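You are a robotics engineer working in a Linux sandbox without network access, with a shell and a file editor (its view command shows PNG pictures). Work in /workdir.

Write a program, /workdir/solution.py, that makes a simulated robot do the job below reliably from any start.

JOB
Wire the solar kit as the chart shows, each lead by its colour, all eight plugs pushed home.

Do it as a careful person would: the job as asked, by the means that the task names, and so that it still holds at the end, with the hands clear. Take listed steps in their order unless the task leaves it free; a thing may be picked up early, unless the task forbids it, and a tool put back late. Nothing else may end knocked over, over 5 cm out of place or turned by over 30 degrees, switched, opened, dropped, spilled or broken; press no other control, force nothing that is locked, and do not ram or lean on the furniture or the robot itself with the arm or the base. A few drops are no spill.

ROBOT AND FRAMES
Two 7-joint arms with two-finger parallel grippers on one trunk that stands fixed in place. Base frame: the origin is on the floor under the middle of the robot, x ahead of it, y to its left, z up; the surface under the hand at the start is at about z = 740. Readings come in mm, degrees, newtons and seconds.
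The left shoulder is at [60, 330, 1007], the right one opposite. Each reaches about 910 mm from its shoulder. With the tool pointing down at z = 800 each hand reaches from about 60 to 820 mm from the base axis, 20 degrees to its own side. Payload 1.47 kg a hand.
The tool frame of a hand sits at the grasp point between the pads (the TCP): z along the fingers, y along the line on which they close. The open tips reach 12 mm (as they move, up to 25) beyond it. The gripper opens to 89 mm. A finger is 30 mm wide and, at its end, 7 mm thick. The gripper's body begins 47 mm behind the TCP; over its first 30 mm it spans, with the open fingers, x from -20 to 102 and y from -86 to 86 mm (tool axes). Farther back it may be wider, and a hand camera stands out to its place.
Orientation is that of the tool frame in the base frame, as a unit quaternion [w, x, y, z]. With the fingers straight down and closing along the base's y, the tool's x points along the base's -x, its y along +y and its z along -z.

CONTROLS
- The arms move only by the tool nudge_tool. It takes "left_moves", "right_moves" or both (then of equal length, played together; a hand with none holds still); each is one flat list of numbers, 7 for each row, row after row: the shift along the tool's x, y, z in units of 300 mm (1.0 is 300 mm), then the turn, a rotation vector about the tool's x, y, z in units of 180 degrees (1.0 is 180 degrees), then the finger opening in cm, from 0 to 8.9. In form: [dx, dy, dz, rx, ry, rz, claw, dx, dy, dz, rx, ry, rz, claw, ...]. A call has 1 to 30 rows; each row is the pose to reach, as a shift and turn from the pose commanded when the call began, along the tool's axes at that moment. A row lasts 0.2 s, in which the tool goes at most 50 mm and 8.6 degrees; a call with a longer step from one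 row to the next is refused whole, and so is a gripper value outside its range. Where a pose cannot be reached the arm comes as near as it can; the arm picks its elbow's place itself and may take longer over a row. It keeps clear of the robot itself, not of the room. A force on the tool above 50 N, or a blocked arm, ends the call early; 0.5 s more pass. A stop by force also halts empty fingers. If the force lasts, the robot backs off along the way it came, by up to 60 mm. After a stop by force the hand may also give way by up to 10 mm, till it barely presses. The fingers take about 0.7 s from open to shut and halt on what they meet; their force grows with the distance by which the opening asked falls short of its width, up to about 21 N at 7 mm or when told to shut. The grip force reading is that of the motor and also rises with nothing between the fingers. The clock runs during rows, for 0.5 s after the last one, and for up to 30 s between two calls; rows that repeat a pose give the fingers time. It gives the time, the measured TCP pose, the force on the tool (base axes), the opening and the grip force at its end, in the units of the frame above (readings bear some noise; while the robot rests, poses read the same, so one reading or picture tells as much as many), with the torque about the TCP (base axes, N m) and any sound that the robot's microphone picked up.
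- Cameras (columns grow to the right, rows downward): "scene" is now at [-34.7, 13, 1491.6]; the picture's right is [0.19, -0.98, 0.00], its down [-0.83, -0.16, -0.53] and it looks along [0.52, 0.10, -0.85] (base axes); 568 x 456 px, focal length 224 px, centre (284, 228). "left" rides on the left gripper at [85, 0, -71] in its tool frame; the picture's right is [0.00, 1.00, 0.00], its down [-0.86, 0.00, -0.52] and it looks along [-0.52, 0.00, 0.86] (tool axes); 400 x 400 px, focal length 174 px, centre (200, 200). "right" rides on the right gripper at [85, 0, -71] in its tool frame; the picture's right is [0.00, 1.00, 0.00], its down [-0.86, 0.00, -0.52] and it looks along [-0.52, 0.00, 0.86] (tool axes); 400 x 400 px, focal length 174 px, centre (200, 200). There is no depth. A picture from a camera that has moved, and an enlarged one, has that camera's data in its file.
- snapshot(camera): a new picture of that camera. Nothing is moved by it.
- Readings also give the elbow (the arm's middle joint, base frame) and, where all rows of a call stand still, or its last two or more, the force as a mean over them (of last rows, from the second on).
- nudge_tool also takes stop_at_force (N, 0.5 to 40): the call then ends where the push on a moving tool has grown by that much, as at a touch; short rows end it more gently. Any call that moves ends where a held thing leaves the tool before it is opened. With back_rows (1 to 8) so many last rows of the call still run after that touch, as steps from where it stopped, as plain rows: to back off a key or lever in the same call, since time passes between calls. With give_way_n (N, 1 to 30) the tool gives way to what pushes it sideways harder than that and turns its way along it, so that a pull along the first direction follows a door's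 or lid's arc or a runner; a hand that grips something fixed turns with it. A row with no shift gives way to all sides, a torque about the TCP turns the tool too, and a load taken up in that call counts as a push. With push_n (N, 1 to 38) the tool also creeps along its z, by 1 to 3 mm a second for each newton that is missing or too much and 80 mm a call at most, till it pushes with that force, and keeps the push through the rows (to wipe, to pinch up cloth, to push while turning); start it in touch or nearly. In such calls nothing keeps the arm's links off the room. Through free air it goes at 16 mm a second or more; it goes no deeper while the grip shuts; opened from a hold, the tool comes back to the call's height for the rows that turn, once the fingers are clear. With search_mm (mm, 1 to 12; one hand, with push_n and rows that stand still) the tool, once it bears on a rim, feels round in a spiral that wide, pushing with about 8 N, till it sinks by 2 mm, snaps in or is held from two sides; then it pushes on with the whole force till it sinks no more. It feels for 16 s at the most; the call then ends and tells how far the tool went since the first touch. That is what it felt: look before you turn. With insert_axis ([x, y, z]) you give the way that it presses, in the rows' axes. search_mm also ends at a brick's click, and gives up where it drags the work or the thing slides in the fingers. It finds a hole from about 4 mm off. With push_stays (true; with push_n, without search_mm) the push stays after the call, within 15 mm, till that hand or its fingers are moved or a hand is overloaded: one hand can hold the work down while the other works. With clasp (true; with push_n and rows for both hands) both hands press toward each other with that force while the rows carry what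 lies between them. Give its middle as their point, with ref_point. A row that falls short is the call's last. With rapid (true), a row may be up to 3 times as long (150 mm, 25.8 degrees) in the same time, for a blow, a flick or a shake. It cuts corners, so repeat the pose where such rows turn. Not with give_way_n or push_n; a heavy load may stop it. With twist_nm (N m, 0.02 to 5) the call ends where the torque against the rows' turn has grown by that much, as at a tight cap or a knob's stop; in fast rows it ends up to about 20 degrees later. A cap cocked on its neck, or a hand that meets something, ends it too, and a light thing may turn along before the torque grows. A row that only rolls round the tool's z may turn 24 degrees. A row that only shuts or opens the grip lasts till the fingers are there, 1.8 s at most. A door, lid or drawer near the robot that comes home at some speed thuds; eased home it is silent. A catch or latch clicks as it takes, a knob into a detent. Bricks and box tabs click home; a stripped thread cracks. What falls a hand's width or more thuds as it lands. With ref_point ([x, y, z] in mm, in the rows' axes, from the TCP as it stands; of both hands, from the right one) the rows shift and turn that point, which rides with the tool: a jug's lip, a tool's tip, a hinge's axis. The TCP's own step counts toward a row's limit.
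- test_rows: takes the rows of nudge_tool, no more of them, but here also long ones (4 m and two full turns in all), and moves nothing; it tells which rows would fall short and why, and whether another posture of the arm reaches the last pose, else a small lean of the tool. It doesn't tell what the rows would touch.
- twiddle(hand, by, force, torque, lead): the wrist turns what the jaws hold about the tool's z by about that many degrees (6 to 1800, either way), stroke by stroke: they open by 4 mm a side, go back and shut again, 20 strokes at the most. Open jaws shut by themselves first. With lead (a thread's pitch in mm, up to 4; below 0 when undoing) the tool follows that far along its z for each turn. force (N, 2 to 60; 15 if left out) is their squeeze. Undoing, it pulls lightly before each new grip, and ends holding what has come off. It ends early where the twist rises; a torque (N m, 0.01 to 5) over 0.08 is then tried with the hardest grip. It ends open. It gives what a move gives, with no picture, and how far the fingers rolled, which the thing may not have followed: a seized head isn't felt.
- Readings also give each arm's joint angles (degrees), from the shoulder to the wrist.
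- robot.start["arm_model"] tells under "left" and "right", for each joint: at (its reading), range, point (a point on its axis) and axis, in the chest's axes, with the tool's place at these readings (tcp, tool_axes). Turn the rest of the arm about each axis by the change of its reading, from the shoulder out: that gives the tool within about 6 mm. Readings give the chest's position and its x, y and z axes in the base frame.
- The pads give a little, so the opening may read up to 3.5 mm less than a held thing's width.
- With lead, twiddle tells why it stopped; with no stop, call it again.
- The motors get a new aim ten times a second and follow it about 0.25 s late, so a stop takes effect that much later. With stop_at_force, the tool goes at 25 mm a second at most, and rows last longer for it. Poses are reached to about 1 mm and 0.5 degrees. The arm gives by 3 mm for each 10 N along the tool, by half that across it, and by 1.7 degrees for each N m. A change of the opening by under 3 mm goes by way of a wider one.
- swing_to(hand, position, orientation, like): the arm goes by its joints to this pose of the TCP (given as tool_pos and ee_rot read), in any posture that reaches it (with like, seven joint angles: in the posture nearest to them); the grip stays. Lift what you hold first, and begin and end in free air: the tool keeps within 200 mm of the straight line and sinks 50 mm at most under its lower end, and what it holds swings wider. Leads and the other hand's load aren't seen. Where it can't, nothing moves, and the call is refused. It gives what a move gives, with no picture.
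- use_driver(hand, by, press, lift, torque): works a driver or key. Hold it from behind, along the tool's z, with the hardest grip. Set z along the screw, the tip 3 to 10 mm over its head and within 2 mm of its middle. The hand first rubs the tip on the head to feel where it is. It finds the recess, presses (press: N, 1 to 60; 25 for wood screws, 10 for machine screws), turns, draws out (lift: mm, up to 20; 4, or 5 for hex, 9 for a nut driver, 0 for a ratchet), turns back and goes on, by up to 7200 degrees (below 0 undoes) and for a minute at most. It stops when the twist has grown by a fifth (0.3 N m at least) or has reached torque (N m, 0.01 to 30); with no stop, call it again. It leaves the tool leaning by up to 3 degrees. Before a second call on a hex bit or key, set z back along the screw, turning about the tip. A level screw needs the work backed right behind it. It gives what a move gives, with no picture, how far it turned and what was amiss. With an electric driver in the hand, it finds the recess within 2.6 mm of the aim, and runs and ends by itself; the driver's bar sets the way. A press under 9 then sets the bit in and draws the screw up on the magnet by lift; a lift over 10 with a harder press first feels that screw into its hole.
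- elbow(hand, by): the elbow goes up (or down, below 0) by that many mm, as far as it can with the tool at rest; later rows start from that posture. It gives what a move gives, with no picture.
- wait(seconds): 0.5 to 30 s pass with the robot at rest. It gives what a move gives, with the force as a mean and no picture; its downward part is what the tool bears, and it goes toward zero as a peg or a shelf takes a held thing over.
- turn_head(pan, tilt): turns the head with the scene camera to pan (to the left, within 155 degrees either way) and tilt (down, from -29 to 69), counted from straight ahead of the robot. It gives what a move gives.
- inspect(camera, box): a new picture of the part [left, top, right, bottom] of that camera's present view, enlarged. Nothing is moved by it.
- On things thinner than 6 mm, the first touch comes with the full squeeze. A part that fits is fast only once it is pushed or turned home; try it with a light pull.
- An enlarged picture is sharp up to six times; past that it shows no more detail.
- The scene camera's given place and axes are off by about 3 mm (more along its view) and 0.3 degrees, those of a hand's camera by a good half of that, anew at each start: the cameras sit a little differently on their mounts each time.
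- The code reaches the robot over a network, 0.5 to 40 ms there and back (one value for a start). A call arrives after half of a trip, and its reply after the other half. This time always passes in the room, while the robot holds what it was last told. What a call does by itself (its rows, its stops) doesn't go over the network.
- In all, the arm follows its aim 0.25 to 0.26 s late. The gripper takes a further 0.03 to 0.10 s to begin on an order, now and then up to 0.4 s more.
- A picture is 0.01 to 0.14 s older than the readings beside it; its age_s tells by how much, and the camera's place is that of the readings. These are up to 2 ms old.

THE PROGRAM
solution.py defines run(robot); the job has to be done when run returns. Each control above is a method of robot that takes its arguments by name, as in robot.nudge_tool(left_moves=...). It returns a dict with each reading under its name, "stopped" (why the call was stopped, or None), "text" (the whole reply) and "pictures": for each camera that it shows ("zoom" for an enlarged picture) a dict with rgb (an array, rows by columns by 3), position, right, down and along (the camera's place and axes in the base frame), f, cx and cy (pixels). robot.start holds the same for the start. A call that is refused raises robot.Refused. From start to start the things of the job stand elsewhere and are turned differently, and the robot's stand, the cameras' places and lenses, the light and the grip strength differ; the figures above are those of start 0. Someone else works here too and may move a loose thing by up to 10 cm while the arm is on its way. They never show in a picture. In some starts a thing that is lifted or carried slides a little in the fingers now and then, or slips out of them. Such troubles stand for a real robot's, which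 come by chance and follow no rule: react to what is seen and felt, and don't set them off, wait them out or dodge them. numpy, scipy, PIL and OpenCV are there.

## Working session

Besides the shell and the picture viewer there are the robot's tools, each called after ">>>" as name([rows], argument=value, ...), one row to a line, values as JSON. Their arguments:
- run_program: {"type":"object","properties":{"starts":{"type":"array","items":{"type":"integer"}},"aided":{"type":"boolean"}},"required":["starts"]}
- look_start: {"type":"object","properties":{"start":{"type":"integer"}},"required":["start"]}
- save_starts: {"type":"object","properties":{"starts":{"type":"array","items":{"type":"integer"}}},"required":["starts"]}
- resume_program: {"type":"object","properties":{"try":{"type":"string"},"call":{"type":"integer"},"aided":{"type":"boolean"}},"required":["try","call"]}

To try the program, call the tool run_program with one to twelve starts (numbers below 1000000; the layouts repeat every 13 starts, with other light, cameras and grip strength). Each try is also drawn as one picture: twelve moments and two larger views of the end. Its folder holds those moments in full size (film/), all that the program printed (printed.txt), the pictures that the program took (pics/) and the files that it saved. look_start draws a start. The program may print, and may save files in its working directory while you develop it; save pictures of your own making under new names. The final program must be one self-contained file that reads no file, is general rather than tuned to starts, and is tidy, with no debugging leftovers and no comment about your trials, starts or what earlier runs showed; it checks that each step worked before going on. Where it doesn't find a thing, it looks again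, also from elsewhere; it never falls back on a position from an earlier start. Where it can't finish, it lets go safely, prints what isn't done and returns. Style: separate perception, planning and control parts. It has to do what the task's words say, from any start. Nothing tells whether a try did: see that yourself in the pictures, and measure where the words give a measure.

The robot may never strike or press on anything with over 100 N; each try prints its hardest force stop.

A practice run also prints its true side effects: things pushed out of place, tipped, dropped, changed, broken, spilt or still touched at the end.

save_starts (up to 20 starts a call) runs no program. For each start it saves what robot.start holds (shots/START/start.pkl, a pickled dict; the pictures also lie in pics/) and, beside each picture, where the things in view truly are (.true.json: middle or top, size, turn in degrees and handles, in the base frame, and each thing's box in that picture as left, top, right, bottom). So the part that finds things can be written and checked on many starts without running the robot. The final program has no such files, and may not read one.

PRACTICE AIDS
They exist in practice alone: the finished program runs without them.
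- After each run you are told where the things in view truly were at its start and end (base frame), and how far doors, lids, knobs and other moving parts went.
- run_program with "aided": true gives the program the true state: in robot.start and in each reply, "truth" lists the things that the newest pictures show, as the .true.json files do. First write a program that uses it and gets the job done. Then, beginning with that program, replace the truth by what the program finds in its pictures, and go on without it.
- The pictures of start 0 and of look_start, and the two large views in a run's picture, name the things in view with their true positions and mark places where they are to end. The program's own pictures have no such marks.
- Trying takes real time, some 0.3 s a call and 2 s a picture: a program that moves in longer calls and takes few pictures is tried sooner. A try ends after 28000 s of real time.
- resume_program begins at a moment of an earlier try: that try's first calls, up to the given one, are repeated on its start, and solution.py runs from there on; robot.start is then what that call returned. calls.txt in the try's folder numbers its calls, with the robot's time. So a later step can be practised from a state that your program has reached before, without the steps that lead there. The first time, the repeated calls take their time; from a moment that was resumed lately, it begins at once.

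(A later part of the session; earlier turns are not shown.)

>>> run_program(starts=[808756,458472,901734,596144,243104,650421,18635,638684,822349,467099,784313,2976], aided=false)

```text
start 808756: the program ran to its end; ended at 460 s after 379 calls; force stops 0; side effects: none; picture: runs/029_start808756/film.png
truly, at the start (base frame, mm): red lead middle [266.0, 344.0, 742.0]; red plug middle [397.0, 364.0, 746.0], turned -103.0 degrees; red plug middle [374.0, 267.0, 746.0], turned -103.0 degrees; white lead middle [345.0, 42.0, 742.0]; white plug middle [427.0, 60.0, 746.0], turned -66.0 degrees; white plug middle [468.0, -31.0, 746.0], turned -66.0 degrees; blue lead middle [247.0, 101.0, 742.0]; blue plug middle [379.0, 110.0, 746.0], turned -109.0 degrees; blue plug middle [347.0, 15.0, 746.0], turned -109.0 degrees; orange lead middle [304.0, -126.0, 742.0]; orange plug middle [433.0, -156.0, 746.0], turned -125.0 degrees; orange plug middle [375.0, -238.0, 746.0], turned -125.0 degrees
truly, at the end (base frame, mm): red lead middle [407.0, 240.0, 760.0]; red plug middle [524.0, 330.0, 782.0], turned -89.0 degrees; red plug middle [524.0, 160.0, 782.0], turned -90.0 degrees; white lead middle [431.0, -5.0, 762.0]; white plug middle [524.0, 110.0, 782.0], turned -90.0 degrees; white plug middle [524.0, -160.0, 782.0], turned -90.0 degrees; blue lead middle [424.0, -86.0, 767.0]; blue plug middle [524.0, 60.0, 782.0], turned -89.0 degrees; blue plug middle [524.0, -230.0, 782.0], turned -90.0 degrees; orange lead middle [426.0, -96.0, 763.0]; orange plug middle [524.0, 10.0, 782.0], turned -88.0 degrees; orange plug middle [524.0, -90.0, 782.0], turned -90.0 degrees; lantern cell middle [333.0, -530.0, 769.0], turned -90.0 degrees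; lantern cell middle [333.0, -575.0, 769.0], turned -90.0 degrees; lamp tower middle [463.0, -540.0, 760.0], turned -90.0 degrees; lantern cell middle [333.0, -620.0, 769.0], turned -90.0 degrees
All eight plugs are home.

start 458472: the program ran to its end; ended at 587 s after 475 calls; force stops 0; side effects: none; picture: runs/029_start458472/film.png
truly, at the start (base frame, mm): red lead middle [418.0, 349.0, 743.0]; red plug middle [519.0, 438.0, 746.0], turned -69.0 degrees; red plug middle [547.0, 347.0, 746.0], turned -70.0 degrees; white lead middle [466.0, 269.0, 743.0]; white plug middle [598.0, 280.0, 746.0], turned -108.0 degrees; white plug middle [568.0, 184.0, 746.0], turned -108.0 degrees; blue lead middle [452.0, -17.0, 742.0]; blue plug middle [576.0, 28.0, 746.0], turned -92.0 degrees; blue plug middle [572.0, -72.0, 746.0], turned -92.0 degrees; orange lead middle [378.0, -79.0, 743.0]; orange plug middle [498.0, -22.0, 746.0], turned -87.0 degrees; orange plug middle [503.0, -122.0, 746.0], turned -87.0 degrees
truly, at the end (base frame, mm): red lead middle [507.0, 295.0, 760.0]; red plug middle [623.0, 380.0, 782.0], turned -90.0 degrees; red plug middle [624.0, 210.0, 782.0], turned -90.0 degrees; white lead middle [520.0, 28.0, 764.0]; white plug middle [624.0, 160.0, 782.0], turned -90.0 degrees; white plug middle [624.0, -110.0, 782.0], turned -91.0 degrees; blue lead middle [526.0, -34.0, 758.0]; blue plug middle [624.0, 110.0, 782.0], turned -90.0 degrees; blue plug middle [624.0, -180.0, 782.0], turned -91.0 degrees; orange lead middle [505.0, 20.0, 756.0]; orange plug middle [624.0, 60.0, 782.0], turned -90.0 degrees; orange plug middle [623.0, -39.0, 781.0], turned -92.0 degrees; lantern cell middle [433.0, -480.0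, 769.0], turned -90.0 degrees; lantern cell middle [433.0, -525.0, 769.0], turned -90.0 degrees; lantern cell middle [433.0, -570.0, 769.0], turned -90.0 degrees; lamp tower middle [563.0, -490.0, 760.0], turned -90.0 degrees
Setback: the right hand stopped: out of reach.
Setback: there is no room for the hand at the white plug.
Setback: there is no room for the hand at the white plug.
All eight plugs are home.

start 901734: the program ran to its end; ended at 492 s after 404 calls; force stops 0; side effects: none; picture: runs/029_start901734/film.png
truly, at the start (base frame, mm): red lead middle [374.0, 370.0, 742.0]; red plug middle [501.0, 409.0, 746.0], turned -95.0 degrees; red plug middle [492.0, 309.0, 746.0], turned -95.0 degrees; white lead middle [280.0, 58.0, 742.0]; white plug middle [411.0, 80.0, 746.0], turned -103.0 degrees; white plug middle [388.0, -17.0, 746.0], turned -103.0 degrees; blue lead middle [279.0, 108.0, 743.0]; blue plug middle [409.0, 131.0, 746.0], turned -102.0 degrees; blue plug middle [388.0, 33.0, 746.0], turned -103.0 degrees; orange lead middle [263.0, -103.0, 742.0]; orange plug middle [395.0, -118.0, 746.0], turned -119.0 degrees; orange plug middle [346.0, -206.0, 746.0], turned -119.0 degrees
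truly, at the end (base frame, mm): red lead middle [407.0, 242.0, 761.0]; red plug middle [524.0, 330.0, 782.0], turned -89.0 degrees; red plug middle [524.0, 160.0, 782.0], turned -90.0 degrees; white lead middle [421.0, -21.0, 760.0]; white plug middle [524.0, 110.0, 782.0], turned -89.0 degrees; white plug middle [524.0, -160.0, 782.0], turned -90.0 degrees; blue lead middle [424.0, -85.0, 764.0]; blue plug middle [524.0, 60.0, 782.0], turned -90.0 degrees; blue plug middle [524.0, -230.0, 782.0], turned -91.0 degrees; orange lead middle [405.0, -43.0, 758.0]; orange plug middle [524.0, 10.0, 782.0], turned -90.0 degrees; orange plug middle [524.0, -90.0, 782.0], turned -90.0 degrees; lantern cell middle [333.0, -530.0, 769.0], turned -90.0 degrees; lantern cell middle [333.0, -575.0, 769.0], turned -90.0 degrees; lamp tower middle [463.0, -540.0, 760.0], turned -90.0 degrees; lantern cell middle [333.0, -620.0, 769.0], turned -90.0 degrees
All eight plugs are home.

start 596144: the program ran to its end; ended at 538 s after 426 calls; force stops 0; side effects: none; picture: runs/029_start596144/film.png
truly, at the start (base frame, mm): red lead middle [283.0, 289.0, 742.0]; red plug middle [387.0, 371.0, 746.0], turned -74.0 degrees; red plug middle [415.0, 275.0, 746.0], turned -74.0 degrees; white lead middle [283.0, 37.0, 743.0]; white plug middle [413.0, 69.0, 746.0], turned -91.0 degrees; white plug middle [395.0, -30.0, 746.0], turned -97.0 degrees; blue lead middle [283.0, 50.0, 744.0]; blue plug middle [404.0, 117.0, 746.0], turned -83.0 degrees; blue plug middle [402.0, 22.0, 746.0], turned -82.0 degrees; orange lead middle [279.0, -290.0, 742.0]; orange plug middle [349.0, -178.0, 746.0], turned -54.0 degrees; orange plug middle [408.0, -260.0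, 746.0], turned -54.0 degrees
truly, at the end (base frame, mm): red lead middle [407.0, 241.0, 760.0]; red plug middle [523.0, 330.0, 782.0], turned -88.0 degrees; red plug middle [524.0, 160.0, 782.0], turned -90.0 degrees; white lead middle [421.0, -26.0, 759.0]; white plug middle [524.0, 110.0, 782.0], turned -89.0 degrees; white plug middle [524.0, -160.0, 782.0], turned -90.0 degrees; blue lead middle [429.0, -88.0, 759.0]; blue plug middle [524.0, 60.0, 782.0], turned -90.0 degrees; blue plug middle [524.0, -230.0, 782.0], turned -90.0 degrees; orange lead middle [404.0, -33.0, 760.0]; orange plug middle [524.0, 10.0, 782.0], turned -90.0 degrees; orange plug middle [524.0, -89.0, 782.0], turned -91.0 degrees; lantern cell middle [333.0, -530.0, 769.0], turned -90.0 degrees; lantern cell middle [333.0, -575.0, 769.0], turned -90.0 degrees; lamp tower middle [463.0, -540.0, 760.0], turned -90.0 degrees; lantern cell middle [333.0, -620.0, 769.0], turned -90.0 degrees
Setback: something is under the fingers.
All eight plugs are home.

start 243104: the program ran to its end; ended at 503 s after 405 calls; force stops 0; side effects: none; picture: runs/029_start243104/film.png
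truly, at the start (base frame, mm): red lead middle [316.0, 223.0, 742.0]; red plug middle [453.0, 228.0, 746.0], turned -110.0 degrees; red plug middle [404.0, 122.0, 746.0], turned -111.0 degrees; white lead middle [363.0, 114.0, 743.0]; white plug middle [488.0, 160.0, 746.0], turned -93.0 degrees; white plug middle [484.0, 60.0, 746.0], turned -91.0 degrees; blue lead middle [275.0, 4.0, 743.0]; blue plug middle [339.0, 119.0, 746.0], turned -46.0 degrees; blue plug middle [401.0, 43.0, 746.0], turned -52.0 degrees; orange lead middle [331.0, -176.0, 742.0]; orange plug middle [450.0, -119.0, 746.0], turned -87.0 degrees; orange plug middle [456.0, -219.0, 746.0], turned -87.0 degrees
truly, at the end (base frame, mm): red lead middle [407.0, 249.0, 762.0]; red plug middle [523.0, 330.0, 783.0], turned -90.0 degrees; red plug middle [523.0, 160.0, 783.0], turned -91.0 degrees; white lead middle [420.0, -22.0, 762.0]; white plug middle [524.0, 110.0, 782.0], turned -90.0 degrees; white plug middle [524.0, -160.0, 782.0], turned -91.0 degrees; blue lead middle [436.0, -78.0, 772.0]; blue plug middle [524.0, -230.0, 782.0], turned -90.0 degrees; blue plug middle [524.0, 60.0, 782.0], turned -90.0 degrees; orange lead middle [405.0, -43.0, 757.0]; orange plug middle [524.0, 10.0, 782.0], turned -89.0 degrees; orange plug middle [524.0, -90.0, 782.0], turned -90.0 degrees; lantern cell middle [333.0, -530.0, 769.0], turned -90.0 degrees; lantern cell middle [333.0, -575.0, 769.0], turned -90.0 degrees; lamp tower middle [463.0, -540.0, 760.0], turned -90.0 degrees; lantern cell middle [333.0, -620.0, 769.0], turned -90.0 degrees
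All eight plugs are home.

start 650421: the program ran to its end; ended at 456 s after 382 calls; force stops 0; side effects: none; picture: runs/029_start650421/film.png
truly, at the start (base frame, mm): red lead middle [365.0, 356.0, 742.0]; red plug middle [481.0, 419.0, 746.0], turned -84.0 degrees; red plug middle [492.0, 320.0, 746.0], turned -84.0 degrees; white lead middle [358.0, 186.0, 742.0]; white plug middle [490.0, 187.0, 746.0], turned -112.0 degrees; white plug middle [453.0, 94.0, 746.0], turned -112.0 degrees; blue lead middle [330.0, -36.0, 742.0]; blue plug middle [448.0, 24.0, 746.0], turned -85.0 degrees; blue plug middle [457.0, -76.0, 746.0], turned -85.0 degrees; orange lead middle [287.0, -175.0, 742.0]; orange plug middle [418.0, -154.0, 746.0], turned -103.0 degrees; orange plug middle [395.0, -252.0, 746.0], turned -103.0 degrees
truly, at the end (base frame, mm): red lead middle [407.0, 243.0, 760.0]; red plug middle [524.0, 330.0, 782.0], turned -90.0 degrees; red plug middle [524.0, 160.0, 782.0], turned -90.0 degrees; white lead middle [420.0, -25.0, 764.0]; white plug middle [524.0, 110.0, 782.0], turned -90.0 degrees; white plug middle [524.0, -160.0, 782.0], turned -90.0 degrees; blue lead middle [426.0, -85.0, 759.0]; blue plug middle [524.0, 60.0, 782.0], turned -90.0 degrees; blue plug middle [524.0, -230.0, 782.0], turned -90.0 degrees; orange lead middle [404.0, -35.0, 758.0]; orange plug middle [524.0, 10.0, 782.0], turned -90.0 degrees; orange plug middle [524.0, -90.0, 782.0], turned -90.0 degrees; lantern cell middle [333.0, -530.0, 769.0], turned -90.0 degrees; lantern cell middle [333.0, -575.0, 769.0], turned -90.0 degrees; lamp tower middle [463.0, -540.0, 760.0], turned -90.0 degrees; lantern cell middle [333.0,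 -620.0, 769.0], turned -90.0 degrees
All eight plugs are home.

start 18635: the program ran to its end; ended at 468 s after 389 calls; force stops 0; side effects: none; picture: runs/029_start18635/film.png
truly, at the start (base frame, mm): red lead middle [335.0, 267.0, 743.0]; red plug middle [468.0, 301.0, 746.0], turned -93.0 degrees; red plug middle [445.0, 201.0, 746.0], turned -96.0 degrees; white lead middle [302.0, 181.0, 742.0]; white plug middle [414.0, 253.0, 746.0], turned -80.0 degrees; white plug middle [432.0, 154.0, 746.0], turned -80.0 degrees; blue lead middle [266.0, 25.0, 742.0]; blue plug middle [390.0, 73.0, 746.0], turned -91.0 degrees; blue plug middle [388.0, -28.0, 746.0], turned -91.0 degrees; orange lead middle [274.0, -153.0, 742.0]; orange plug middle [401.0, -116.0, 746.0], turned -96.0 degrees; orange plug middle [390.0, -216.0, 746.0], turned -96.0 degrees
truly, at the end (base frame, mm): red lead middle [407.0, 294.0, 760.0]; red plug middle [523.0, 380.0, 783.0], turned -90.0 degrees; red plug middle [524.0, 210.0, 782.0], turned -90.0 degrees; white lead middle [419.0, 24.0, 764.0]; white plug middle [523.0, 160.0, 783.0], turned -89.0 degrees; white plug middle [524.0, -110.0, 782.0], turned -90.0 degrees; blue lead middle [426.0, -34.0, 759.0]; blue plug middle [524.0, 110.0, 782.0], turned -90.0 degrees; blue plug middle [524.0, -180.0, 782.0], turned -90.0 degrees; orange lead middle [404.0, 17.0, 758.0]; orange plug middle [524.0, 60.0, 782.0], turned -90.0 degrees; orange plug middle [524.0, -40.0, 782.0], turned -90.0 degrees; lantern cell middle [333.0, -480.0, 769.0], turned -90.0 degrees; lantern cell middle [333.0, -525.0, 769.0], turned -90.0 degrees; lantern cell middle [333.0, -570.0, 769.0], turned -90.0 degrees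; lamp tower middle [463.0, -490.0, 760.0], turned -90.0 degrees
All eight plugs are home.

start 638684: the program ran to its end; ended at 464 s after 387 calls; force stops 0; side effects: none; picture: runs/029_start638684/film.png
truly, at the start (base frame, mm): red lead middle [456.0, 180.0, 742.0]; red plug middle [572.0, 245.0, 746.0], turned -83.0 degrees; red plug middle [584.0, 145.0, 746.0], turned -83.0 degrees; white lead middle [450.0, 58.0, 742.0]; white plug middle [581.0, 77.0, 746.0], turned -104.0 degrees; white plug middle [557.0, -20.0, 746.0], turned -104.0 degrees; blue lead middle [451.0, -10.0, 743.0]; blue plug middle [577.0, 30.0, 746.0], turned -94.0 degrees; blue plug middle [570.0, -69.0, 746.0], turned -94.0 degrees; orange lead middle [372.0, -130.0, 742.0]; orange plug middle [504.0, -119.0, 746.0], turned -108.0 degrees; orange plug middle [474.0, -215.0, 746.0], turned -108.0 degrees
truly, at the end (base frame, mm): red lead middle [507.0, 247.0, 760.0]; red plug middle [624.0, 330.0, 782.0], turned -89.0 degrees; red plug middle [624.0, 160.0, 782.0], turned -90.0 degrees; white lead middle [520.0, -27.0, 760.0]; white plug middle [623.0, 109.0, 782.0], turned -88.0 degrees; white plug middle [624.0, -159.0, 783.0], turned -91.0 degrees; blue lead middle [525.0, -88.0, 761.0]; blue plug middle [624.0, 60.0, 782.0], turned -89.0 degrees; blue plug middle [624.0, -230.0, 782.0], turned -90.0 degrees; orange lead middle [505.0, -49.0, 759.0]; orange plug middle [624.0, 10.0, 782.0], turned -90.0 degrees; orange plug middle [624.0, -90.0, 782.0], turned -90.0 degrees; lantern cell middle [433.0, -530.0, 769.0], turned -90.0 degrees; lantern cell middle [433.0, -575.0, 769.0], turned -90.0 degrees; lantern cell middle [433.0,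 -620.0, 769.0], turned -90.0 degrees; lamp tower middle [563.0, -540.0, 760.0], turned -90.0 degrees
All eight plugs are home.

start 822349: the program ran to its end; ended at 493 s after 396 calls; force stops 0; side effects: none; picture: runs/029_start822349/film.png
truly, at the start (base frame, mm): red lead middle [261.0, 261.0, 743.0]; red plug middle [388.0, 315.0, 746.0], turned -88.0 degrees; red plug middle [378.0, 217.0, 746.0], turned -89.0 degrees; white lead middle [348.0, 70.0, 742.0]; white plug middle [430.0, 175.0, 746.0], turned -60.0 degrees; white plug middle [479.0, 87.0, 746.0], turned -60.0 degrees; blue lead middle [274.0, 145.0, 744.0]; blue plug middle [405.0, 124.0, 746.0], turned -120.0 degrees; blue plug middle [353.0, 39.0, 746.0], turned -122.0 degrees; orange lead middle [263.0, -132.0, 742.0]; orange plug middle [378.0, -66.0, 746.0], turned -82.0 degrees; orange plug middle [391.0, -165.0, 746.0], turned -82.0 degrees
truly, at the end (base frame, mm): red lead middle [407.0, 243.0, 760.0]; red plug middle [524.0, 330.0, 782.0], turned -90.0 degrees; red plug middle [524.0, 160.0, 782.0], turned -90.0 degrees; white lead middle [420.0, -24.0, 762.0]; white plug middle [524.0, 110.0, 782.0], turned -90.0 degrees; white plug middle [524.0, -160.0, 782.0], turned -90.0 degrees; blue lead middle [425.0, -84.0, 762.0]; blue plug middle [524.0, 60.0, 782.0], turned -90.0 degrees; blue plug middle [524.0, -230.0, 782.0], turned -90.0 degrees; orange lead middle [405.0, -45.0, 756.0]; orange plug middle [524.0, 10.0, 782.0], turned -90.0 degrees; orange plug middle [524.0, -90.0, 782.0], turned -90.0 degrees; lantern cell middle [333.0, -530.0, 769.0], turned -90.0 degrees; lantern cell middle [333.0, -575.0, 769.0], turned -90.0 degrees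; lamp tower middle [463.0, -540.0, 760.0], turned -90.0 degrees; lantern cell middle [333.0, -620.0, 769.0], turned -90.0 degrees
All eight plugs are home.

start 467099: the program ran to its end; ended at 454 s after 370 calls; force stops 0; side effects: none; picture: runs/029_start467099/film.png
truly, at the start (base frame, mm): red lead middle [314.0, 326.0, 742.0]; red plug middle [426.0, 396.0, 746.0], turned -80.0 degrees; red plug middle [444.0, 298.0, 746.0], turned -80.0 degrees; white lead middle [337.0, 201.0, 742.0]; white plug middle [464.0, 239.0, 746.0], turned -95.0 degrees; white plug middle [455.0, 139.0, 746.0], turned -95.0 degrees; blue lead middle [367.0, 30.0, 742.0]; blue plug middle [492.0, 75.0, 746.0], turned -92.0 degrees; blue plug middle [488.0, -25.0, 746.0], turned -92.0 degrees; orange lead middle [281.0, -275.0, 742.0]; orange plug middle [367.0, -175.0, 746.0], turned -63.0 degrees; orange plug middle [413.0, -264.0, 746.0], turned -63.0 degrees
truly, at the end (base frame, mm): red lead middle [407.0, 241.0, 760.0]; red plug middle [524.0, 330.0, 782.0], turned -89.0 degrees; red plug middle [524.0, 160.0, 782.0], turned -90.0 degrees; white lead middle [420.0, -25.0, 763.0]; white plug middle [524.0, 110.0, 782.0], turned -90.0 degrees; white plug middle [524.0, -160.0, 782.0], turned -90.0 degrees; blue lead middle [426.0, -85.0, 759.0]; blue plug middle [524.0, 60.0, 782.0], turned -90.0 degrees; blue plug middle [524.0, -230.0, 783.0], turned -90.0 degrees; orange lead middle [404.0, -35.0, 758.0]; orange plug middle [524.0, 10.0, 782.0], turned -90.0 degrees; orange plug middle [524.0, -90.0, 782.0], turned -90.0 degrees; lantern cell middle [333.0, -530.0, 769.0], turned -90.0 degrees; lantern cell middle [333.0, -575.0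, 769.0], turned -90.0 degrees; lamp tower middle [463.0, -540.0, 760.0], turned -90.0 degrees; lantern cell middle [333.0, -620.0, 769.0], turned -90.0 degrees
All eight plugs are home.

start 784313: the program ran to its end; ended at 445 s after 368 calls; force stops 0; side effects: none; picture: runs/029_start784313/film.png
truly, at the start (base frame, mm): red lead middle [277.0, 341.0, 742.0]; red plug middle [407.0, 319.0, 746.0], turned -122.0 degrees; red plug middle [355.0, 234.0, 746.0], turned -122.0 degrees; white lead middle [361.0, 52.0, 742.0]; white plug middle [490.0, 75.0, 746.0], turned -100.0 degrees; white plug middle [471.0, -23.0, 746.0], turned -98.0 degrees; blue lead middle [294.0, 53.0, 743.0]; blue plug middle [380.0, 139.0, 746.0], turned -67.0 degrees; blue plug middle [432.0, 62.0, 746.0], turned -75.0 degrees; orange lead middle [326.0, -198.0, 742.0]; orange plug middle [452.0, -158.0, 746.0], turned -95.0 degrees; orange plug middle [444.0, -258.0, 746.0], turned -95.0 degrees
truly, at the end (base frame, mm): red lead middle [407.0, 249.0, 760.0]; red plug middle [523.0, 330.0, 783.0], turned -89.0 degrees; red plug middle [524.0, 160.0, 782.0], turned -90.0 degrees; white lead middle [421.0, -24.0, 760.0]; white plug middle [524.0, 110.0, 782.0], turned -90.0 degrees; white plug middle [524.0, -160.0, 782.0], turned -90.0 degrees; blue lead middle [425.0, -85.0, 764.0]; blue plug middle [524.0, 60.0, 782.0], turned -90.0 degrees; blue plug middle [524.0, -230.0, 782.0], turned -90.0 degrees; orange lead middle [404.0, -46.0, 758.0]; orange plug middle [523.0, 10.0, 782.0], turned -90.0 degrees; orange plug middle [523.0, -90.0, 783.0], turned -91.0 degrees; lantern cell middle [333.0, -530.0, 769.0], turned -90.0 degrees;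 lantern cell middle [333.0, -575.0, 769.0], turned -90.0 degrees; lamp tower middle [463.0, -540.0, 760.0], turned -90.0 degrees; lantern cell middle [333.0, -620.0, 769.0], turned -90.0 degrees
All eight plugs are home.

start 2976: the program ran to its end; ended at 510 s after 414 calls; force stops 0; side effects: none; picture: runs/029_start2976/film.png
truly, at the start (base frame, mm): red lead middle [275.0, 306.0, 743.0]; red plug middle [407.0, 311.0, 746.0], turned -110.0 degrees; red plug middle [373.0, 217.0, 746.0], turned -110.0 degrees; white lead middle [375.0, 194.0, 742.0]; white plug middle [503.0, 226.0, 746.0], turned -98.0 degrees; white plug middle [489.0, 127.0, 746.0], turned -98.0 degrees; blue lead middle [329.0, -105.0, 743.0]; blue plug middle [400.0, 1.0, 746.0], turned -61.0 degrees; blue plug middle [466.0, -80.0, 746.0], turned -60.0 degrees; orange lead middle [311.0, -139.0, 743.0]; orange plug middle [442.0, -135.0, 746.0], turned -110.0 degrees; orange plug middle [409.0, -229.0, 746.0], turned -110.0 degrees
truly, at the end (base frame, mm): red lead middle [407.0, 249.0, 761.0]; red plug middle [524.0, 330.0, 782.0], turned -90.0 degrees; red plug middle [524.0, 160.0, 783.0], turned -91.0 degrees; white lead middle [420.0, -23.0, 763.0]; white plug middle [524.0, 110.0, 783.0], turned -89.0 degrees; white plug middle [524.0, -160.0, 782.0], turned -91.0 degrees; blue lead middle [426.0, -85.0, 760.0]; blue plug middle [524.0, 60.0, 782.0], turned -90.0 degrees; blue plug middle [524.0, -230.0, 782.0], turned -91.0 degrees; orange lead middle [405.0, -49.0, 757.0]; orange plug middle [524.0, 10.0, 782.0], turned -90.0 degrees; orange plug middle [524.0, -90.0, 782.0], turned -91.0 degrees; lantern cell middle [333.0, -530.0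, 769.0], turned -90.0 degrees; lantern cell middle [333.0, -575.0, 769.0], turned -90.0 degrees; lamp tower middle [463.0, -540.0, 760.0], turned -90.0 degrees; lantern cell middle [333.0, -620.0, 769.0], turned -90.0 degrees
All eight plugs are home.
```

```bash
cd /workdir; sed -n 420,980p solution.py
```

```text
            pixels, scale = view.project(points), view.pixels_per_mm(points.mean(axis=0))
            normals = unit(view.project(outside) - pixels)
            offsets, strengths = edges_near(image, pixels, normals, reach * scale)
            usable = (strengths > 2) & (view.margin(points) > reach * scale + 3)
            targets.append((view, pixels + offsets[:, None] * normals, normals, scale, usable))
        parameters = least_squares(residuals, parameters, args=(targets, reach / 5), max_nfev=20).x
    on_edge = [target[-1] & (np.abs(miss) < max(0.4, 0.6 / target[3]))
               for miss, target in zip(misses(parameters, targets), targets)]
    return parameters, on_edge


def disc_centre(view, guess, inward, degrees=360):
    """A socket's centre in the plane of a guess, from the top of its rim; None if unclear."""
    plane = np.array([left_of(inward), UP])
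    angles = np.radians(np.arange(5, degrees, 10) - degrees / 2)
    rim = SOCKET_RADIUS * np.column_stack([np.sin(angles), np.cos(angles)]) @ plane

    def outline(parameters, _):
        points = guess + 3 * parameters[:2] @ plane + rim * (1 + 0.05 * parameters[2])
        return points, points + 0.01 * rim

    if view.margin(guess + 1.5 * rim).min() < 0:
        return None
    parameters, (on_edge,) = fit_outline(outline, 3, [(view, -view.rgb.max(axis=2))], (2.0, 1.0))
    return guess + 3 * parameters[:2] @ plane if on_edge.mean() > 0.6 else None


def triangulate_socket(views, guess, inward):
    """A socket's place from two or more views; None if they don't agree on one."""
    rays = []
    for view in views:
        sheet = Sheet([view], guess + 32 * (left_of(inward) + UP), -left_of(inward), -UP,
                      (64, 64), 0.5)
        contrast = disc_contrast(sheet) * (np.linalg.norm(sheet.points - guess, axis=2) < 18)
        if contrast.max() > 0.15:
            centre = disc_centre(view, sheet.points.reshape(-1, 3)[contrast.argmax()], inward)
            if centre is not None:
                rays.append((view.eye, unit(centre - view.eye)))
    if len(rays) < 2:
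        return None
    across = [np.eye(3) - np.outer(ray, ray) for _, ray in rays]
    point = np.linalg.solve(sum(across), sum(m @ eye for m, (eye, _) in zip(across, rays)))
    miss = max(np.linalg.norm(m @ (point - eye)) for m, (eye, _) in zip(across, rays))
    return point if miss < 1.2 and np.linalg.norm(point - guess) < 25 else None


# Which of a plug's outline points belong to its front rim, its flanks and its rear.
RIM, FLANKS, REAR = slice(0, 15), slice(15, 31), slice(31, None)


def plug_outline(plug, view):
    """Points on the outline of a plug seen from behind, and points just outside it."""
    side = unit(np.cross(plug.axis, view.eye - plug.centre))
    top = np.cross(side, plug.axis)
    sight = unit(plug.centre - view.eye)
    # A rim is seen as an ellipse, whose normals lean toward the plug's axis.
    ahead = unit(plug.axis - (plug.axis @ sight) * sight) / max(abs(plug.axis @ sight), 0.2)

    def arc(along, radius, degrees):
        cos, sin = np.cos(np.radians(degrees))[:, None], np.sin(np.radians(degrees))[:, None]
        return plug.at(along) + radius * (cos * top + sin * side), cos * ahead + sin * side

    def line(ends, radii, sign, count):
        spine = np.linspace(plug.at(ends[0]), plug.at(ends[1]), count)
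        width = sign * np.linspace(*radii, count)[:, None]
        return spine + width * side, np.tile(sign * side, (count, 1))

    parts = [arc(PLUG_FRONT - 1.8, PLUG_RADIUS, np.linspace(-63, 63, 15))]
    for sign in (1, -1):
        parts.append(line((PLUG_REAR + 2, PLUG_FRONT - 4), (PLUG_RADIUS, PLUG_RADIUS), sign, 8))
    taper = (SLEEVE_RADIUS + 0.5, SLEEVE_RADIUS)
    for sign in (1, -1):
        parts += [arc(PLUG_REAR + 0.5, PLUG_RADIUS, sign * np.linspace(105, 138, 4)),
                  line((PLUG_TAIL + 4, PLUG_TAIL + 1), taper, sign, 3),
                  arc(PLUG_TAIL + 0.5, SLEEVE_RADIUS, sign * np.linspace(105, 130, 3))]
    points, outward = (np.vstack(part) for part in zip(*parts))
    return points, points + 0.01 * outward


def lead_signal(view, colour):
    """An image in which a lead of this colour is brighter than the bench and the devices."""
    red, green, blue = np.moveaxis(view.rgb, -1, 0)
    if colour == "white":
        return view.rgb.min(axis=2)
    if colour == "blue":
        return np.maximum(blue - green, -0.2 * blue)
    return red - green


def fit_plug(plug, views, shifts, yaw, pitch):
    """Fits a plug that may be off by about these vectors, and by these turns about its front.

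    Returns the fitted plug and the shares of its front rim, flanks and rear found on edges.
    """
    turns = np.radians([yaw * left_of(plug.axis), pitch * UP])

    def moved(parameters):
        axis = unit(plug.axis + parameters[:2] @ turns)
        front = plug.at(PLUG_FRONT) + parameters[2:] @ np.array(shifts)
        return Plug(plug.colour, front - PLUG_FRONT * axis, axis)

    pictures = [(view, lead_signal(view, plug.colour)) for view in views]
    parameters, on_edge = fit_outline(lambda values, view: plug_outline(moved(values), view),
                                      2 + len(shifts), pictures, (3.0, 2.0, 1.0, 1.0))
    shares = [np.mean([found[part] for found in on_edge]) for part in (RIM, FLANKS, REAR)]
    return moved(parameters), shares


def measure_lying_plug(guess, views):
    """The exact pose of a plug on the bench, or None; two views also give its height."""
    level = [5 * guess.axis, 5 * left_of(guess.axis)]
    front, tail = guess.at(PLUG_FRONT), guess.at(PLUG_TAIL)
    best, least_score = None, 1.6
    # A cable that arches up lifts the plug's tail.
    for lift in (0, 8, 16):
        axis = unit(front - views[0].hit(views[0].project(tail), tail + lift * UP, UP))
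        plug = Plug(guess.colour, front - PLUG_FRONT * axis, axis)
        plug, shares = fit_plug(plug, views[:1], level, yaw=10, pitch=1)
        if len(views) > 1:
            plug, shares = fit_plug(plug, views, level + [5 * UP], yaw=10, pitch=6)
        if sum(shares) > least_score:
            best, least_score = plug, sum(shares) + 0.15
    return best


def measure_held_plug(expected, view):
    """The pose of a plug between the fingers; None if it is far from the expected one."""
    left = left_of(expected.axis)
    across_sight = unit(np.cross(left, expected.centre - view.eye))
    shifts = [3 * left, 3 * across_sight]
    plug, (rim, flanks, rear) = fit_plug(expected, [view], shifts, yaw=0.5, pitch=1)
    return plug if rim > 0.5 and flanks + rear > 0.4 else None


def measure_plugged_plug(seated, view):
    """A plug in its socket, taken as level, and how far it is from home; None if it isn't seen."""
    mouth = disc_centre(view, seated.at(PLUG_FRONT), seated.axis, degrees=180)
    if mouth is None:
        return None
    guess = Plug(seated.colour, mouth - (PLUG_FRONT + 1) * seated.axis, seated.axis)
    plug, (rim, flanks, _) = fit_plug(guess, [view], [5 * seated.axis, left_of(seated.axis)],
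                                      yaw=4, pitch=6)
    front, axis = plug.at(PLUG_FRONT), heading(yaw_of(plug.axis))
    gap = (mouth - front) @ seated.axis + SOCKET_RECESS
    if rim < 0.45 or flanks < 0.45 or gap < -SOCKET_RECESS:
        return None
    return Plug(plug.colour, front - PLUG_FRONT * axis, axis), gap


# ---- The bench -----------------------------------------------------------------------

def mat_colour(rgb):
    red, green, blue = np.moveaxis(rgb, -1, 0)
    mat = rgb[(green > 1.3 * red) & (green > 1.03 * blue) & (green < 1.7 * blue) & (green > 35)]
    if len(mat) < 100:
        raise Setback("the bench isn't in the picture")
    return np.median(mat, axis=0)


def classify(rgb, mat):
    """Each pixel's class, given the mat's colour: an index into COLOURS, MAT or OTHER."""
    def features(tints):
        red, green, blue = np.moveaxis(np.log(np.asarray(tints, np.float32) + 0.05), -1, 0)
        return np.stack([red - green, blue - green, 0.25 * (red + green + blue)], axis=-1)

    samples = [(MAT, np.full(3, light)) for light in (0.4, 0.6, 0.8, 1.0, 1.3)]
    samples += [(OTHER, tint) for tint in OTHER_TINTS]
    for colour, tint in LEAD_TINTS:
        index, tint = COLOURS.index(colour), np.array(tint)
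        samples += [(index, light * tint) for light in (0.6, 0.8, 1.0, 1.25)]
        samples.append((index, 0.7 * tint + 0.2))
    classes, tints = zip(*samples)
    known = features(tints)
    nearness = features(rgb / mat) @ known.T - 0.5 * (known ** 2).sum(axis=1)
    return np.array(classes, np.uint8)[nearness.argmax(axis=-1)]


def zone(ahead, left, step=2.0):
    """A grid of (ahead, left) offsets that fills a rectangle."""
    spans = [np.linspace(low, high, int((high - low) / step) + 1) for low, high in (ahead, left)]
    return np.dstack(np.meshgrid(*spans)).reshape(-1, 2)


def classes_on(view, plug, offsets):
    """The classes that a view shows at (ahead, left) offsets from a plug's middle."""
    points = plug.centre + offsets @ (plug.axis, left_of(plug.axis))
    return classify(interpolate(view.rgb, view.project(points)), mat_colour(view.rgb))


def shows_plug(views, plug):
    """Whether a seated plug's colour is seen all along it, up to where it hides the dark socket."""
    view = max(views, key=lambda view: view.margin(plug.centre))
    offsets = [zone((along, along + 6), (-3, 3), 1.5) for along in (-10, 0, PLUG_FRONT - 6)]
    is_own = classes_on(view, plug, np.array(offsets)) == COLOURS.index(plug.colour)
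    return bool(is_own.mean(axis=1).min() > 0.3)


def is_crossed(view, plug):
    """Whether a close view shows another lead across a plug; red and orange can look alike."""
    classes = classes_on(view, plug, zone((PLUG_REAR, PLUG_FRONT + 3), (-3.5, 3.5), 0.25)[None])
    alike = WARM if plug.colour in WARM else (plug.colour,)
    foreign = [index for index, colour in enumerate(COLOURS) if colour not in alike]
    return np.isin(classes, foreign).mean() > 0.03


class Bench(Sheet):
    """A patch of the bench seen from above, with the class of each square millimetre."""

    def __init__(self, views, middle, inward, size):
        left = left_of(inward)
        corner = at_height(middle, BENCH_Z + PLUG_RADIUS - 1) + np.dot(size, (left, inward)) / 2
        super().__init__(views, corner, -left, -inward, size, 1.0)
        mat = mat_colour(self.rgb)
        self.classes = classify(self.rgb, mat)
        # Where red or orange blurs into the green mat, the mix is a dull grey.
        warm = sum(self.layer(colour) for colour in WARM) > 0
        grey = (self.classes == OTHER) | (self.layer("white") > 0)
        grey &= self.rgb[..., 1] < 1.2 * mat[1]
        self.classes[grey] = np.where(ndimage.binary_dilation(warm, iterations=3), MAT, OTHER)[grey]

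    def layer(self, colour):
        return (self.classes == COLOURS.index(colour)).astype(np.float32)

    def clutter(self, but=None, width=3):
        """The layer of all that is at least so wide and isn't mat or a lead of the colour `but`."""
        free = self.classes == MAT
        if but:
            free |= self.classes == COLOURS.index(but)
        shape = cv2.getStructuringElement(cv2.MORPH_ELLIPSE, (width, width))
        return cv2.morphologyEx((~free).astype(np.float32), cv2.MORPH_OPEN, shape)

    def cover(self, layer, centres, yaws, offsets):
        """The mean of a layer over a zone laid at each centre with each yaw."""
        ahead = np.array([heading(yaw) for yaw in yaws])
        turned = offsets[:, :1, None] * ahead + offsets[:, 1:, None] * left_of(ahead)
        return self.look_up(layer, centres[:, None, None] + turned).mean(axis=1)

    def plugs(self, colour):
        """The plugs of a colour that lie on the bench, the clearest first."""
        own = self.layer(colour)
        thick = cv2.blur(own, (9, 9)) > 0.45
        thick[1::2], thick[:, 1::2] = False, False
        centres = self.points[thick]
        if not len(centres):
            return []
        # Other leads may hide a part of the plug.
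        likely = np.maximum(own, 0.6 * (self.classes < MAT))
        yaws = np.arange(-180, 180, 7.5)
        beside = zone((-14, 20), (9, 12), 3)
        body = self.cover(likely, centres, yaws, zone((-14, 16), (-4.5, 4.5), 3))
        scores = (body - self.cover(own, centres, yaws, np.vstack([beside, beside * (1, -1)]))
                  + 0.3 * self.cover(likely, centres, yaws, zone((-30, -18), (-1, 1)))
                  - 0.3 * self.cover(own, centres, yaws, zone((21, 31), (-2, 2))))
        scores[body < 0.65] = 0
        plugs = []
        while scores.max() > 0.7 and len(plugs) < 4:
            index, turn = np.unravel_index(scores.argmax(), scores.shape)
            centre, axis = at_height(centres[index], BENCH_Z + PLUG_RADIUS), heading(yaws[turn])
            plugs.append(Plug(colour, centre, axis))
            along, aside = np.array([axis, left_of(axis)]) @ (centres - centre).T
            scores[(-45 < along) & (along < 26) & (np.abs(aside) < 10)] = 0
        return plugs

    def follow_cable(self, plug, length, stride=5.0):
        """Points along a plug's cable, a stride apart, as far as it can be followed."""
        own = cv2.GaussianBlur(self.layer(plug.colour), (0, 0), 1.0)
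        turns = np.arange(-36, 37, 4.0)
        path, yaw, unseen = [plug.at(PLUG_TAIL)], yaw_of(-plug.axis), 0
        while len(path) * stride <= length and unseen < 4:
            seen = self.cover(own, path[-1][None], yaw + turns, zone((3, 13), (0, 0)))[0]
            best = (seen - 0.003 * np.abs(turns)).argmax()
            unseen = 0 if seen[best] > 0.25 else unseen + 1
            yaw += 0 if unseen else turns[best]
            path.append(path[-1] + stride * heading(yaw))
        return np.array(path[:len(path) - unseen])

    def underpasses(self, plug):
        """Where a plug's half of its cable runs under other leads, by the colours of these."""
        path = self.follow_cable(plug, CABLE_LENGTH / 2)
        points = np.linspace(path[:-1], path[1:], 5, endpoint=False).reshape(-1, 3)
        hidden = points[self.look_up(cv2.blur(self.layer(plug.colour), (3, 3)), points) < 0.3]
        classes = self.look_up(self.classes, hidden)
        return {colour: np.median(hidden[classes == index], axis=0)
                for index, colour in enumerate(COLOURS)
                if colour != plug.colour and (classes == index).sum() > 1}


# ======================================================================================
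# Planning
# ======================================================================================

SIDES = ("left", "right")

# The slightly open gripper, in its tool frame: the finger tips' forward corner, and all corners.
FINGER_CORNER = np.array([-15.0, 0.0, 25.0])
FINGER_WIDTH = 30.0
GRIPPER_CORNERS = np.array([(x, sign * y, z) for sign in (1, -1) for x, y, z in (
    (-15, 18, 25), (15, 18, 25), (-8, 63, -42), (8, 63, -42), (-22, 51, -47), (32, 51, -47),
    (-56, 18, -79), (-36, 50, -110), (110, 14, -80))])

# The fingers lean forward, so that the gripper's body stays clear of the devices.
LEAN = 16.0
FINGER_CLEARANCE = 0.9
GRIP_SETBACK = 5.0
PLUG_WIDTHS = (2 * PLUG_RADIUS - 3.6, 2 * PLUG_RADIUS + 1.2)
CABLE_WIDTHS = (0.3, 6.0)
DEVICE_HEIGHT = 155.0
CARRY_HEIGHT = 66.0
MOST_CROWDING = 0.03


@dataclass
class Pose:
    position: np.ndarray
    rotation: np.ndarray

    def moved(self, shift):
        return Pose(self.position + shift, self.rotation)

    def to_base(self, local):
        return self.position + local @ self.rotation.T

    def to_tool(self, points):
        return (points - self.position) @ self.rotation

    def turn_to(self, other):
        """The rotation vector, in this pose's axes, that leads to the other."""
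        return Rotation.from_matrix(self.rotation.T @ other.rotation).as_rotvec(degrees=True)

    def toward(self, other, share):
        turn = Rotation.from_rotvec(share * self.turn_to(other), degrees=True).as_matrix()
        return Pose(self.position + share * (other.position - self.position), self.rotation @ turn)

    def take(self, plug):
        """A plug of the base frame in this tool frame."""
        return Plug(plug.colour, self.to_tool(plug.centre), plug.axis @ self.rotation)

    def carry(self, held):
        """A plug of this tool frame in the base frame."""
        return Plug(held.colour, self.to_base(held.centre), self.rotation @ held.axis)


def attitude(direction, lean):
    """The tool's axes with the fingers down, leaning toward a direction and closing across it."""
    turn = Rotation.from_euler("ZY", (yaw_of(direction), -lean), degrees=True)
    return turn.as_matrix() @ np.diag([-1.0, 1.0, -1.0])


def finger_pose(corner, direction, lean=LEAN):
    """The pose that puts the finger tips' forward corner at a point."""
    rotation = attitude(direction, lean)
    return Pose(corner - rotation @ FINGER_CORNER, rotation)


def bench_pose(corner, direction, lean=LEAN):
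    """As `finger_pose`, at the height where the finger tips just clear the bench."""
    height = BENCH_Z + FINGER_CLEARANCE + FINGER_WIDTH * np.sin(np.radians(max(lean, 0)))
    return finger_pose(at_height(corner, height), direction, lean)


def grasp_pose(plug):
    """The grip on a lying plug with which it can be plugged in."""
    slant = plug.pitch if abs(plug.pitch) > 3 else 0
    return bench_pose(plug.at(PLUG_FRONT - GRIP_SETBACK), plug.axis, LEAN + slant)


def sleeve_pose(plug):
    """The grip behind a plug's body, from where the fingers push against its shoulder."""
    return finger_pose(plug.at(PLUG_REAR - 0.5) - (PLUG_RADIUS + 5) * UP, plug.axis)


def pinch_pose(point, direction):
    """The upright grip on a part of a lead that runs in this direction, or against it."""
    return bench_pose(point + FINGER_WIDTH / 2 * direction, direction, lean=0)


def hover_pose(grasp, kit):
    """A viewpoint above a grasp and beside it, on the side away from the devices."""
    aside = grasp.rotation[:, 1]
    return grasp.moved(65 * UP - np.copysign(55, aside @ kit.inward) * aside)


def overview_pose(plug, kit):
    """A viewpoint from which the hand's camera sees a plug and its cable past the fingers."""
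    ahead = min(50, kit.distance(plug.centre) - 55)
    return finger_pose(plug.centre + 130 * UP + ahead * kit.inward, kit.inward, lean=0)


def socket_viewpoint(socket, kit, left, height):
    corner = socket.position - 35 * kit.inward + left * kit.left + height * UP
    return finger_pose(corner, kit.inward)


def aiming_pose(held, tip, direction):
    """The pose that holds a plug level, pointing along a direction, with its tip at a point."""
    lean = np.degrees(np.arctan2(held.axis[2], -held.axis[0]))
    rotation = attitude(direction, np.clip(lean, LEAN - 3, LEAN + 8))
    return Pose(tip - rotation @ held.at(PLUG_TIP), rotation)


def carry_route(grasp, held, mouth, kit):
    """From a grasp over the seated plugs to where the plug is seen against its dark socket."""
    before = aiming_pose(held, mouth - 22 * kit.inward + SOCKET_RADIUS * UP, kit.inward)
    rise = BENCH_Z + CARRY_HEIGHT - mouth[2] - SOCKET_RADIUS
    return [grasp.moved((CARRY_HEIGHT - PLUG_RADIUS) * UP),
            before.moved(rise * UP - 10 * kit.inward), before]


def device_clearance(pose, kit):
    """How far a hand at the bench stays in front of the devices."""
    corners = pose.to_base(GRIPPER_CORNERS)
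    return kit.distance(corners[corners[:, 2] < BENCH_Z + DEVICE_HEIGHT]).min()


def has_room(pose, kit, margin=10):
    """Whether a hand at the bench keeps a margin to the devices and the plugs seated in them."""
    seated = [socket.seated_plug(kit.inward) for socket in kit.sockets if socket.filled]
    gaps = [np.hypot(*(plug.at(PLUG_TAIL) - pose.position)[:2]) - 36 for plug in seated]
    return min([device_clearance(pose, kit), *gaps]) > margin


def crowding(bench, clutter, centre, direction, length=(-17, 17), combine=np.mean):
    """How much of the room that the fingers need on both sides of a part of a lead is taken."""
    beside = zone(length, (10.5, 19.5), 1.5)
    return combine([bench.cover(clutter, centre[None], [yaw_of(direction)], beside * (1, side))
                    for side in (1, -1)])


def covering(bench, clutter, centre, direction, width):
    """How much of a strip along a part of a lead, as long as the fingers are wide, is taken."""
    offsets = zone((-FINGER_WIDTH / 2, FINGER_WIDTH / 2), (-width / 2, width / 2), 1.5)
    return bench.cover(clutter, centre[None], [yaw_of(direction)], offsets).item()


def lies_free(bench, plug):
    """Whether no lead is in the way of a plug's grasp; the fingers' raised front clears a cable."""
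    clutter, place = bench.clutter(), (plug.centre, plug.axis)
    taken = (crowding(bench, clutter, *place, (-20, -4))
             + covering(bench, bench.clutter(plug.colour), *place, PLUG_RADIUS))
    return taken < MOST_CROWDING and crowding(bench, clutter, *place, (-4, 12)) < 8 * MOST_CROWDING


def is_overlaid(view, plug):
    """Whether a hand's view shows a cable where the fingers would crush it or take it along."""
    patch = Bench([view], plug.centre, plug.axis, (60, 60))
    leads = patch.clutter(plug.colour) * (patch.classes != OTHER)
    own = crowding(patch, patch.layer(plug.colour), plug.centre, plug.axis, (-25, 25), np.min)
    foreign = covering(patch, leads, plug.at(-4), plug.axis, 20)
    return is_crossed(view, plug) or own > 0 or foreign > 0.05


def hands_for(point, kit):
    """Both sides, the one nearer to a point of the kit first."""
    middle = np.median([socket.position @ kit.left for socket in kit.sockets])
    return SIDES if point @ kit.left > middle else SIDES[::-1]


# ---- The order of the plugs ----------------------------------------------------------

@dataclass(eq=False)
class Task:
    """A lying plug and its socket, with its lead's other plug, and where it must be laid first."""
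    plug: Plug
    socket: Socket
    other_plug: Plug
    detour: Plug = None


def is_seated(plug, kit):
    """Whether a plug that seems to lie at the foot of the devices is one in a socket above."""
    seated = [socket.seated_plug(kit.inward) for socket in kit.sockets if socket.filled]
    return kit.distance(plug.centre) < 20 and any(plug.is_near(other, 60) for other in seated)


def open_tasks(plugs, kit):
    """Gives each of the lying plugs the empty socket of its colour on its side."""
    tasks = []
    for colour in COLOURS:
        sockets = kit.sockets_for(colour)
        empty = [socket for socket in sockets if not socket.filled]
        lying = [plug for plug in plugs if plug.colour == colour and not is_seated(plug, kit)]
        lying = sorted(lying[:len(empty)], key=lambda plug: -plug.centre @ kit.left)
        plug_for = dict(zip(empty, lying))
        for socket, other in (sockets, sockets[::-1]):
            if socket in plug_for:
                other_plug = plug_for.get(other, other.seated_plug(kit.inward))
                tasks.append(Task(plug_for[socket], socket, other_plug))
    return tasks


def plugging_route(task, kit):
    """The main poses that a hand passes through in a task."""
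    grasp, mouth = grasp_pose(task.plug), task.socket.position
    held = grasp.take(task.plug)
    return [socket_viewpoint(task.socket, kit, 0, 65), hover_pose(grasp, kit), grasp,
            *carry_route(grasp, held, mouth, kit),
            aiming_pose(held, mouth + 12 * kit.inward, kit.inward)]


def cable_shape(start, end, end_is_held=True):
    """A guess at how a cable lies between two plugs: a smooth curve of its length."""
    share = np.linspace(0, 1, 60)[:, None]
    weights = np.array([1, 3, 3, 1]) * share ** np.arange(4) * (1 - share) ** np.arange(4)[::-1]
    first, last = start.at(PLUG_TAIL), end.at(PLUG_TAIL)
    for handle in np.arange(20, CABLE_LENGTH, 10):
        bend = first - handle * start.axis
        cable = weights @ [first, bend, last - handle * end.axis if end_is_held
                           else bend + (last - first) / 3, last]
        if path_length(cable) > CABLE_LENGTH:
            break
    return cable


def swivelled(plug, seated):
    """A lying plug as its cable will turn it once the lead's other plug is seated."""
    cable = cable_shape(seated, plug, end_is_held=False)
    return Plug(plug.colour, plug.centre, heading(yaw_of(plug.centre - cable[-12])))


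def opening_cost(socket, other_plug, kit):
    """The trouble from filling a socket while its lead's other plug still lies on the bench."""
    span = socket.position - other_plug.centre
    drags_it = max(np.linalg.norm(span) / CABLE_LENGTH - 0.8, 0)
    crosses_it = np.clip(1 - span @ kit.own_side(socket) / 50, 0, 1.5)
    return 4 * (drags_it + crosses_it)


def order_costs(bench, tasks, kit):
    """For each task the trouble to be expected from cables in the way, if it is done first."""
    seated = {socket: socket.seated_plug(kit.inward) for socket in kit.sockets}
    lying = {task.socket: task.plug for task in tasks}
    other = {socket: kit.other_socket(socket) for socket in kit.sockets}
    turned = {socket: swivelled(plug, seated[other[socket]]) if other[socket] in lying else plug
              for socket, plug in lying.items()}
    leads = [lead for lead in map(kit.sockets_for, COLOURS)
             if all(socket.filled or socket in lying for socket in lead)]
    stacked = {(top, task.plug.colour) for task in tasks for top in bench.underpasses(task.plug)}

    def plug_of(socket, waiting):
        if socket not in waiting:
            return seated[socket]
        return lying[socket] if other[socket] in waiting else turned[socket]

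    @lru_cache(maxsize=None)
    def shape(first, second):
        return np.vstack([first.centre, cable_shape(first, second), second.centre])

    @lru_cache(maxsize=None)
    def awkwardness(plug):
        is_cramped = device_clearance(grasp_pose(plug), kit) < 15
        return 2.0 * is_cramped + 0.3 * (1 - plug.axis @ kit.inward)

    def trouble(socket, waiting):
        plug, other_plug = plug_of(socket, waiting), plug_of(other[socket], waiting)
        shapes = [shape(*(plug_of(end, waiting) for end in lead))
                  for lead in leads if socket not in lead] + [shape(plug, other_plug)[15:]]
        gaps = np.array([np.hypot(*(points - plug.at(-5)).T[:2]).min() for points in shapes])
        opening = opening_cost(socket, other_plug, kit) if other[socket] in waiting else 0
        half_done = sum(other[end] not in waiting for end in waiting - {socket})
        on_top = sum((end.colour, socket.colour) in stacked for end in waiting)
        return (np.exp(-(gaps / 40) ** 2).sum() + awkwardness(plug) + opening
```

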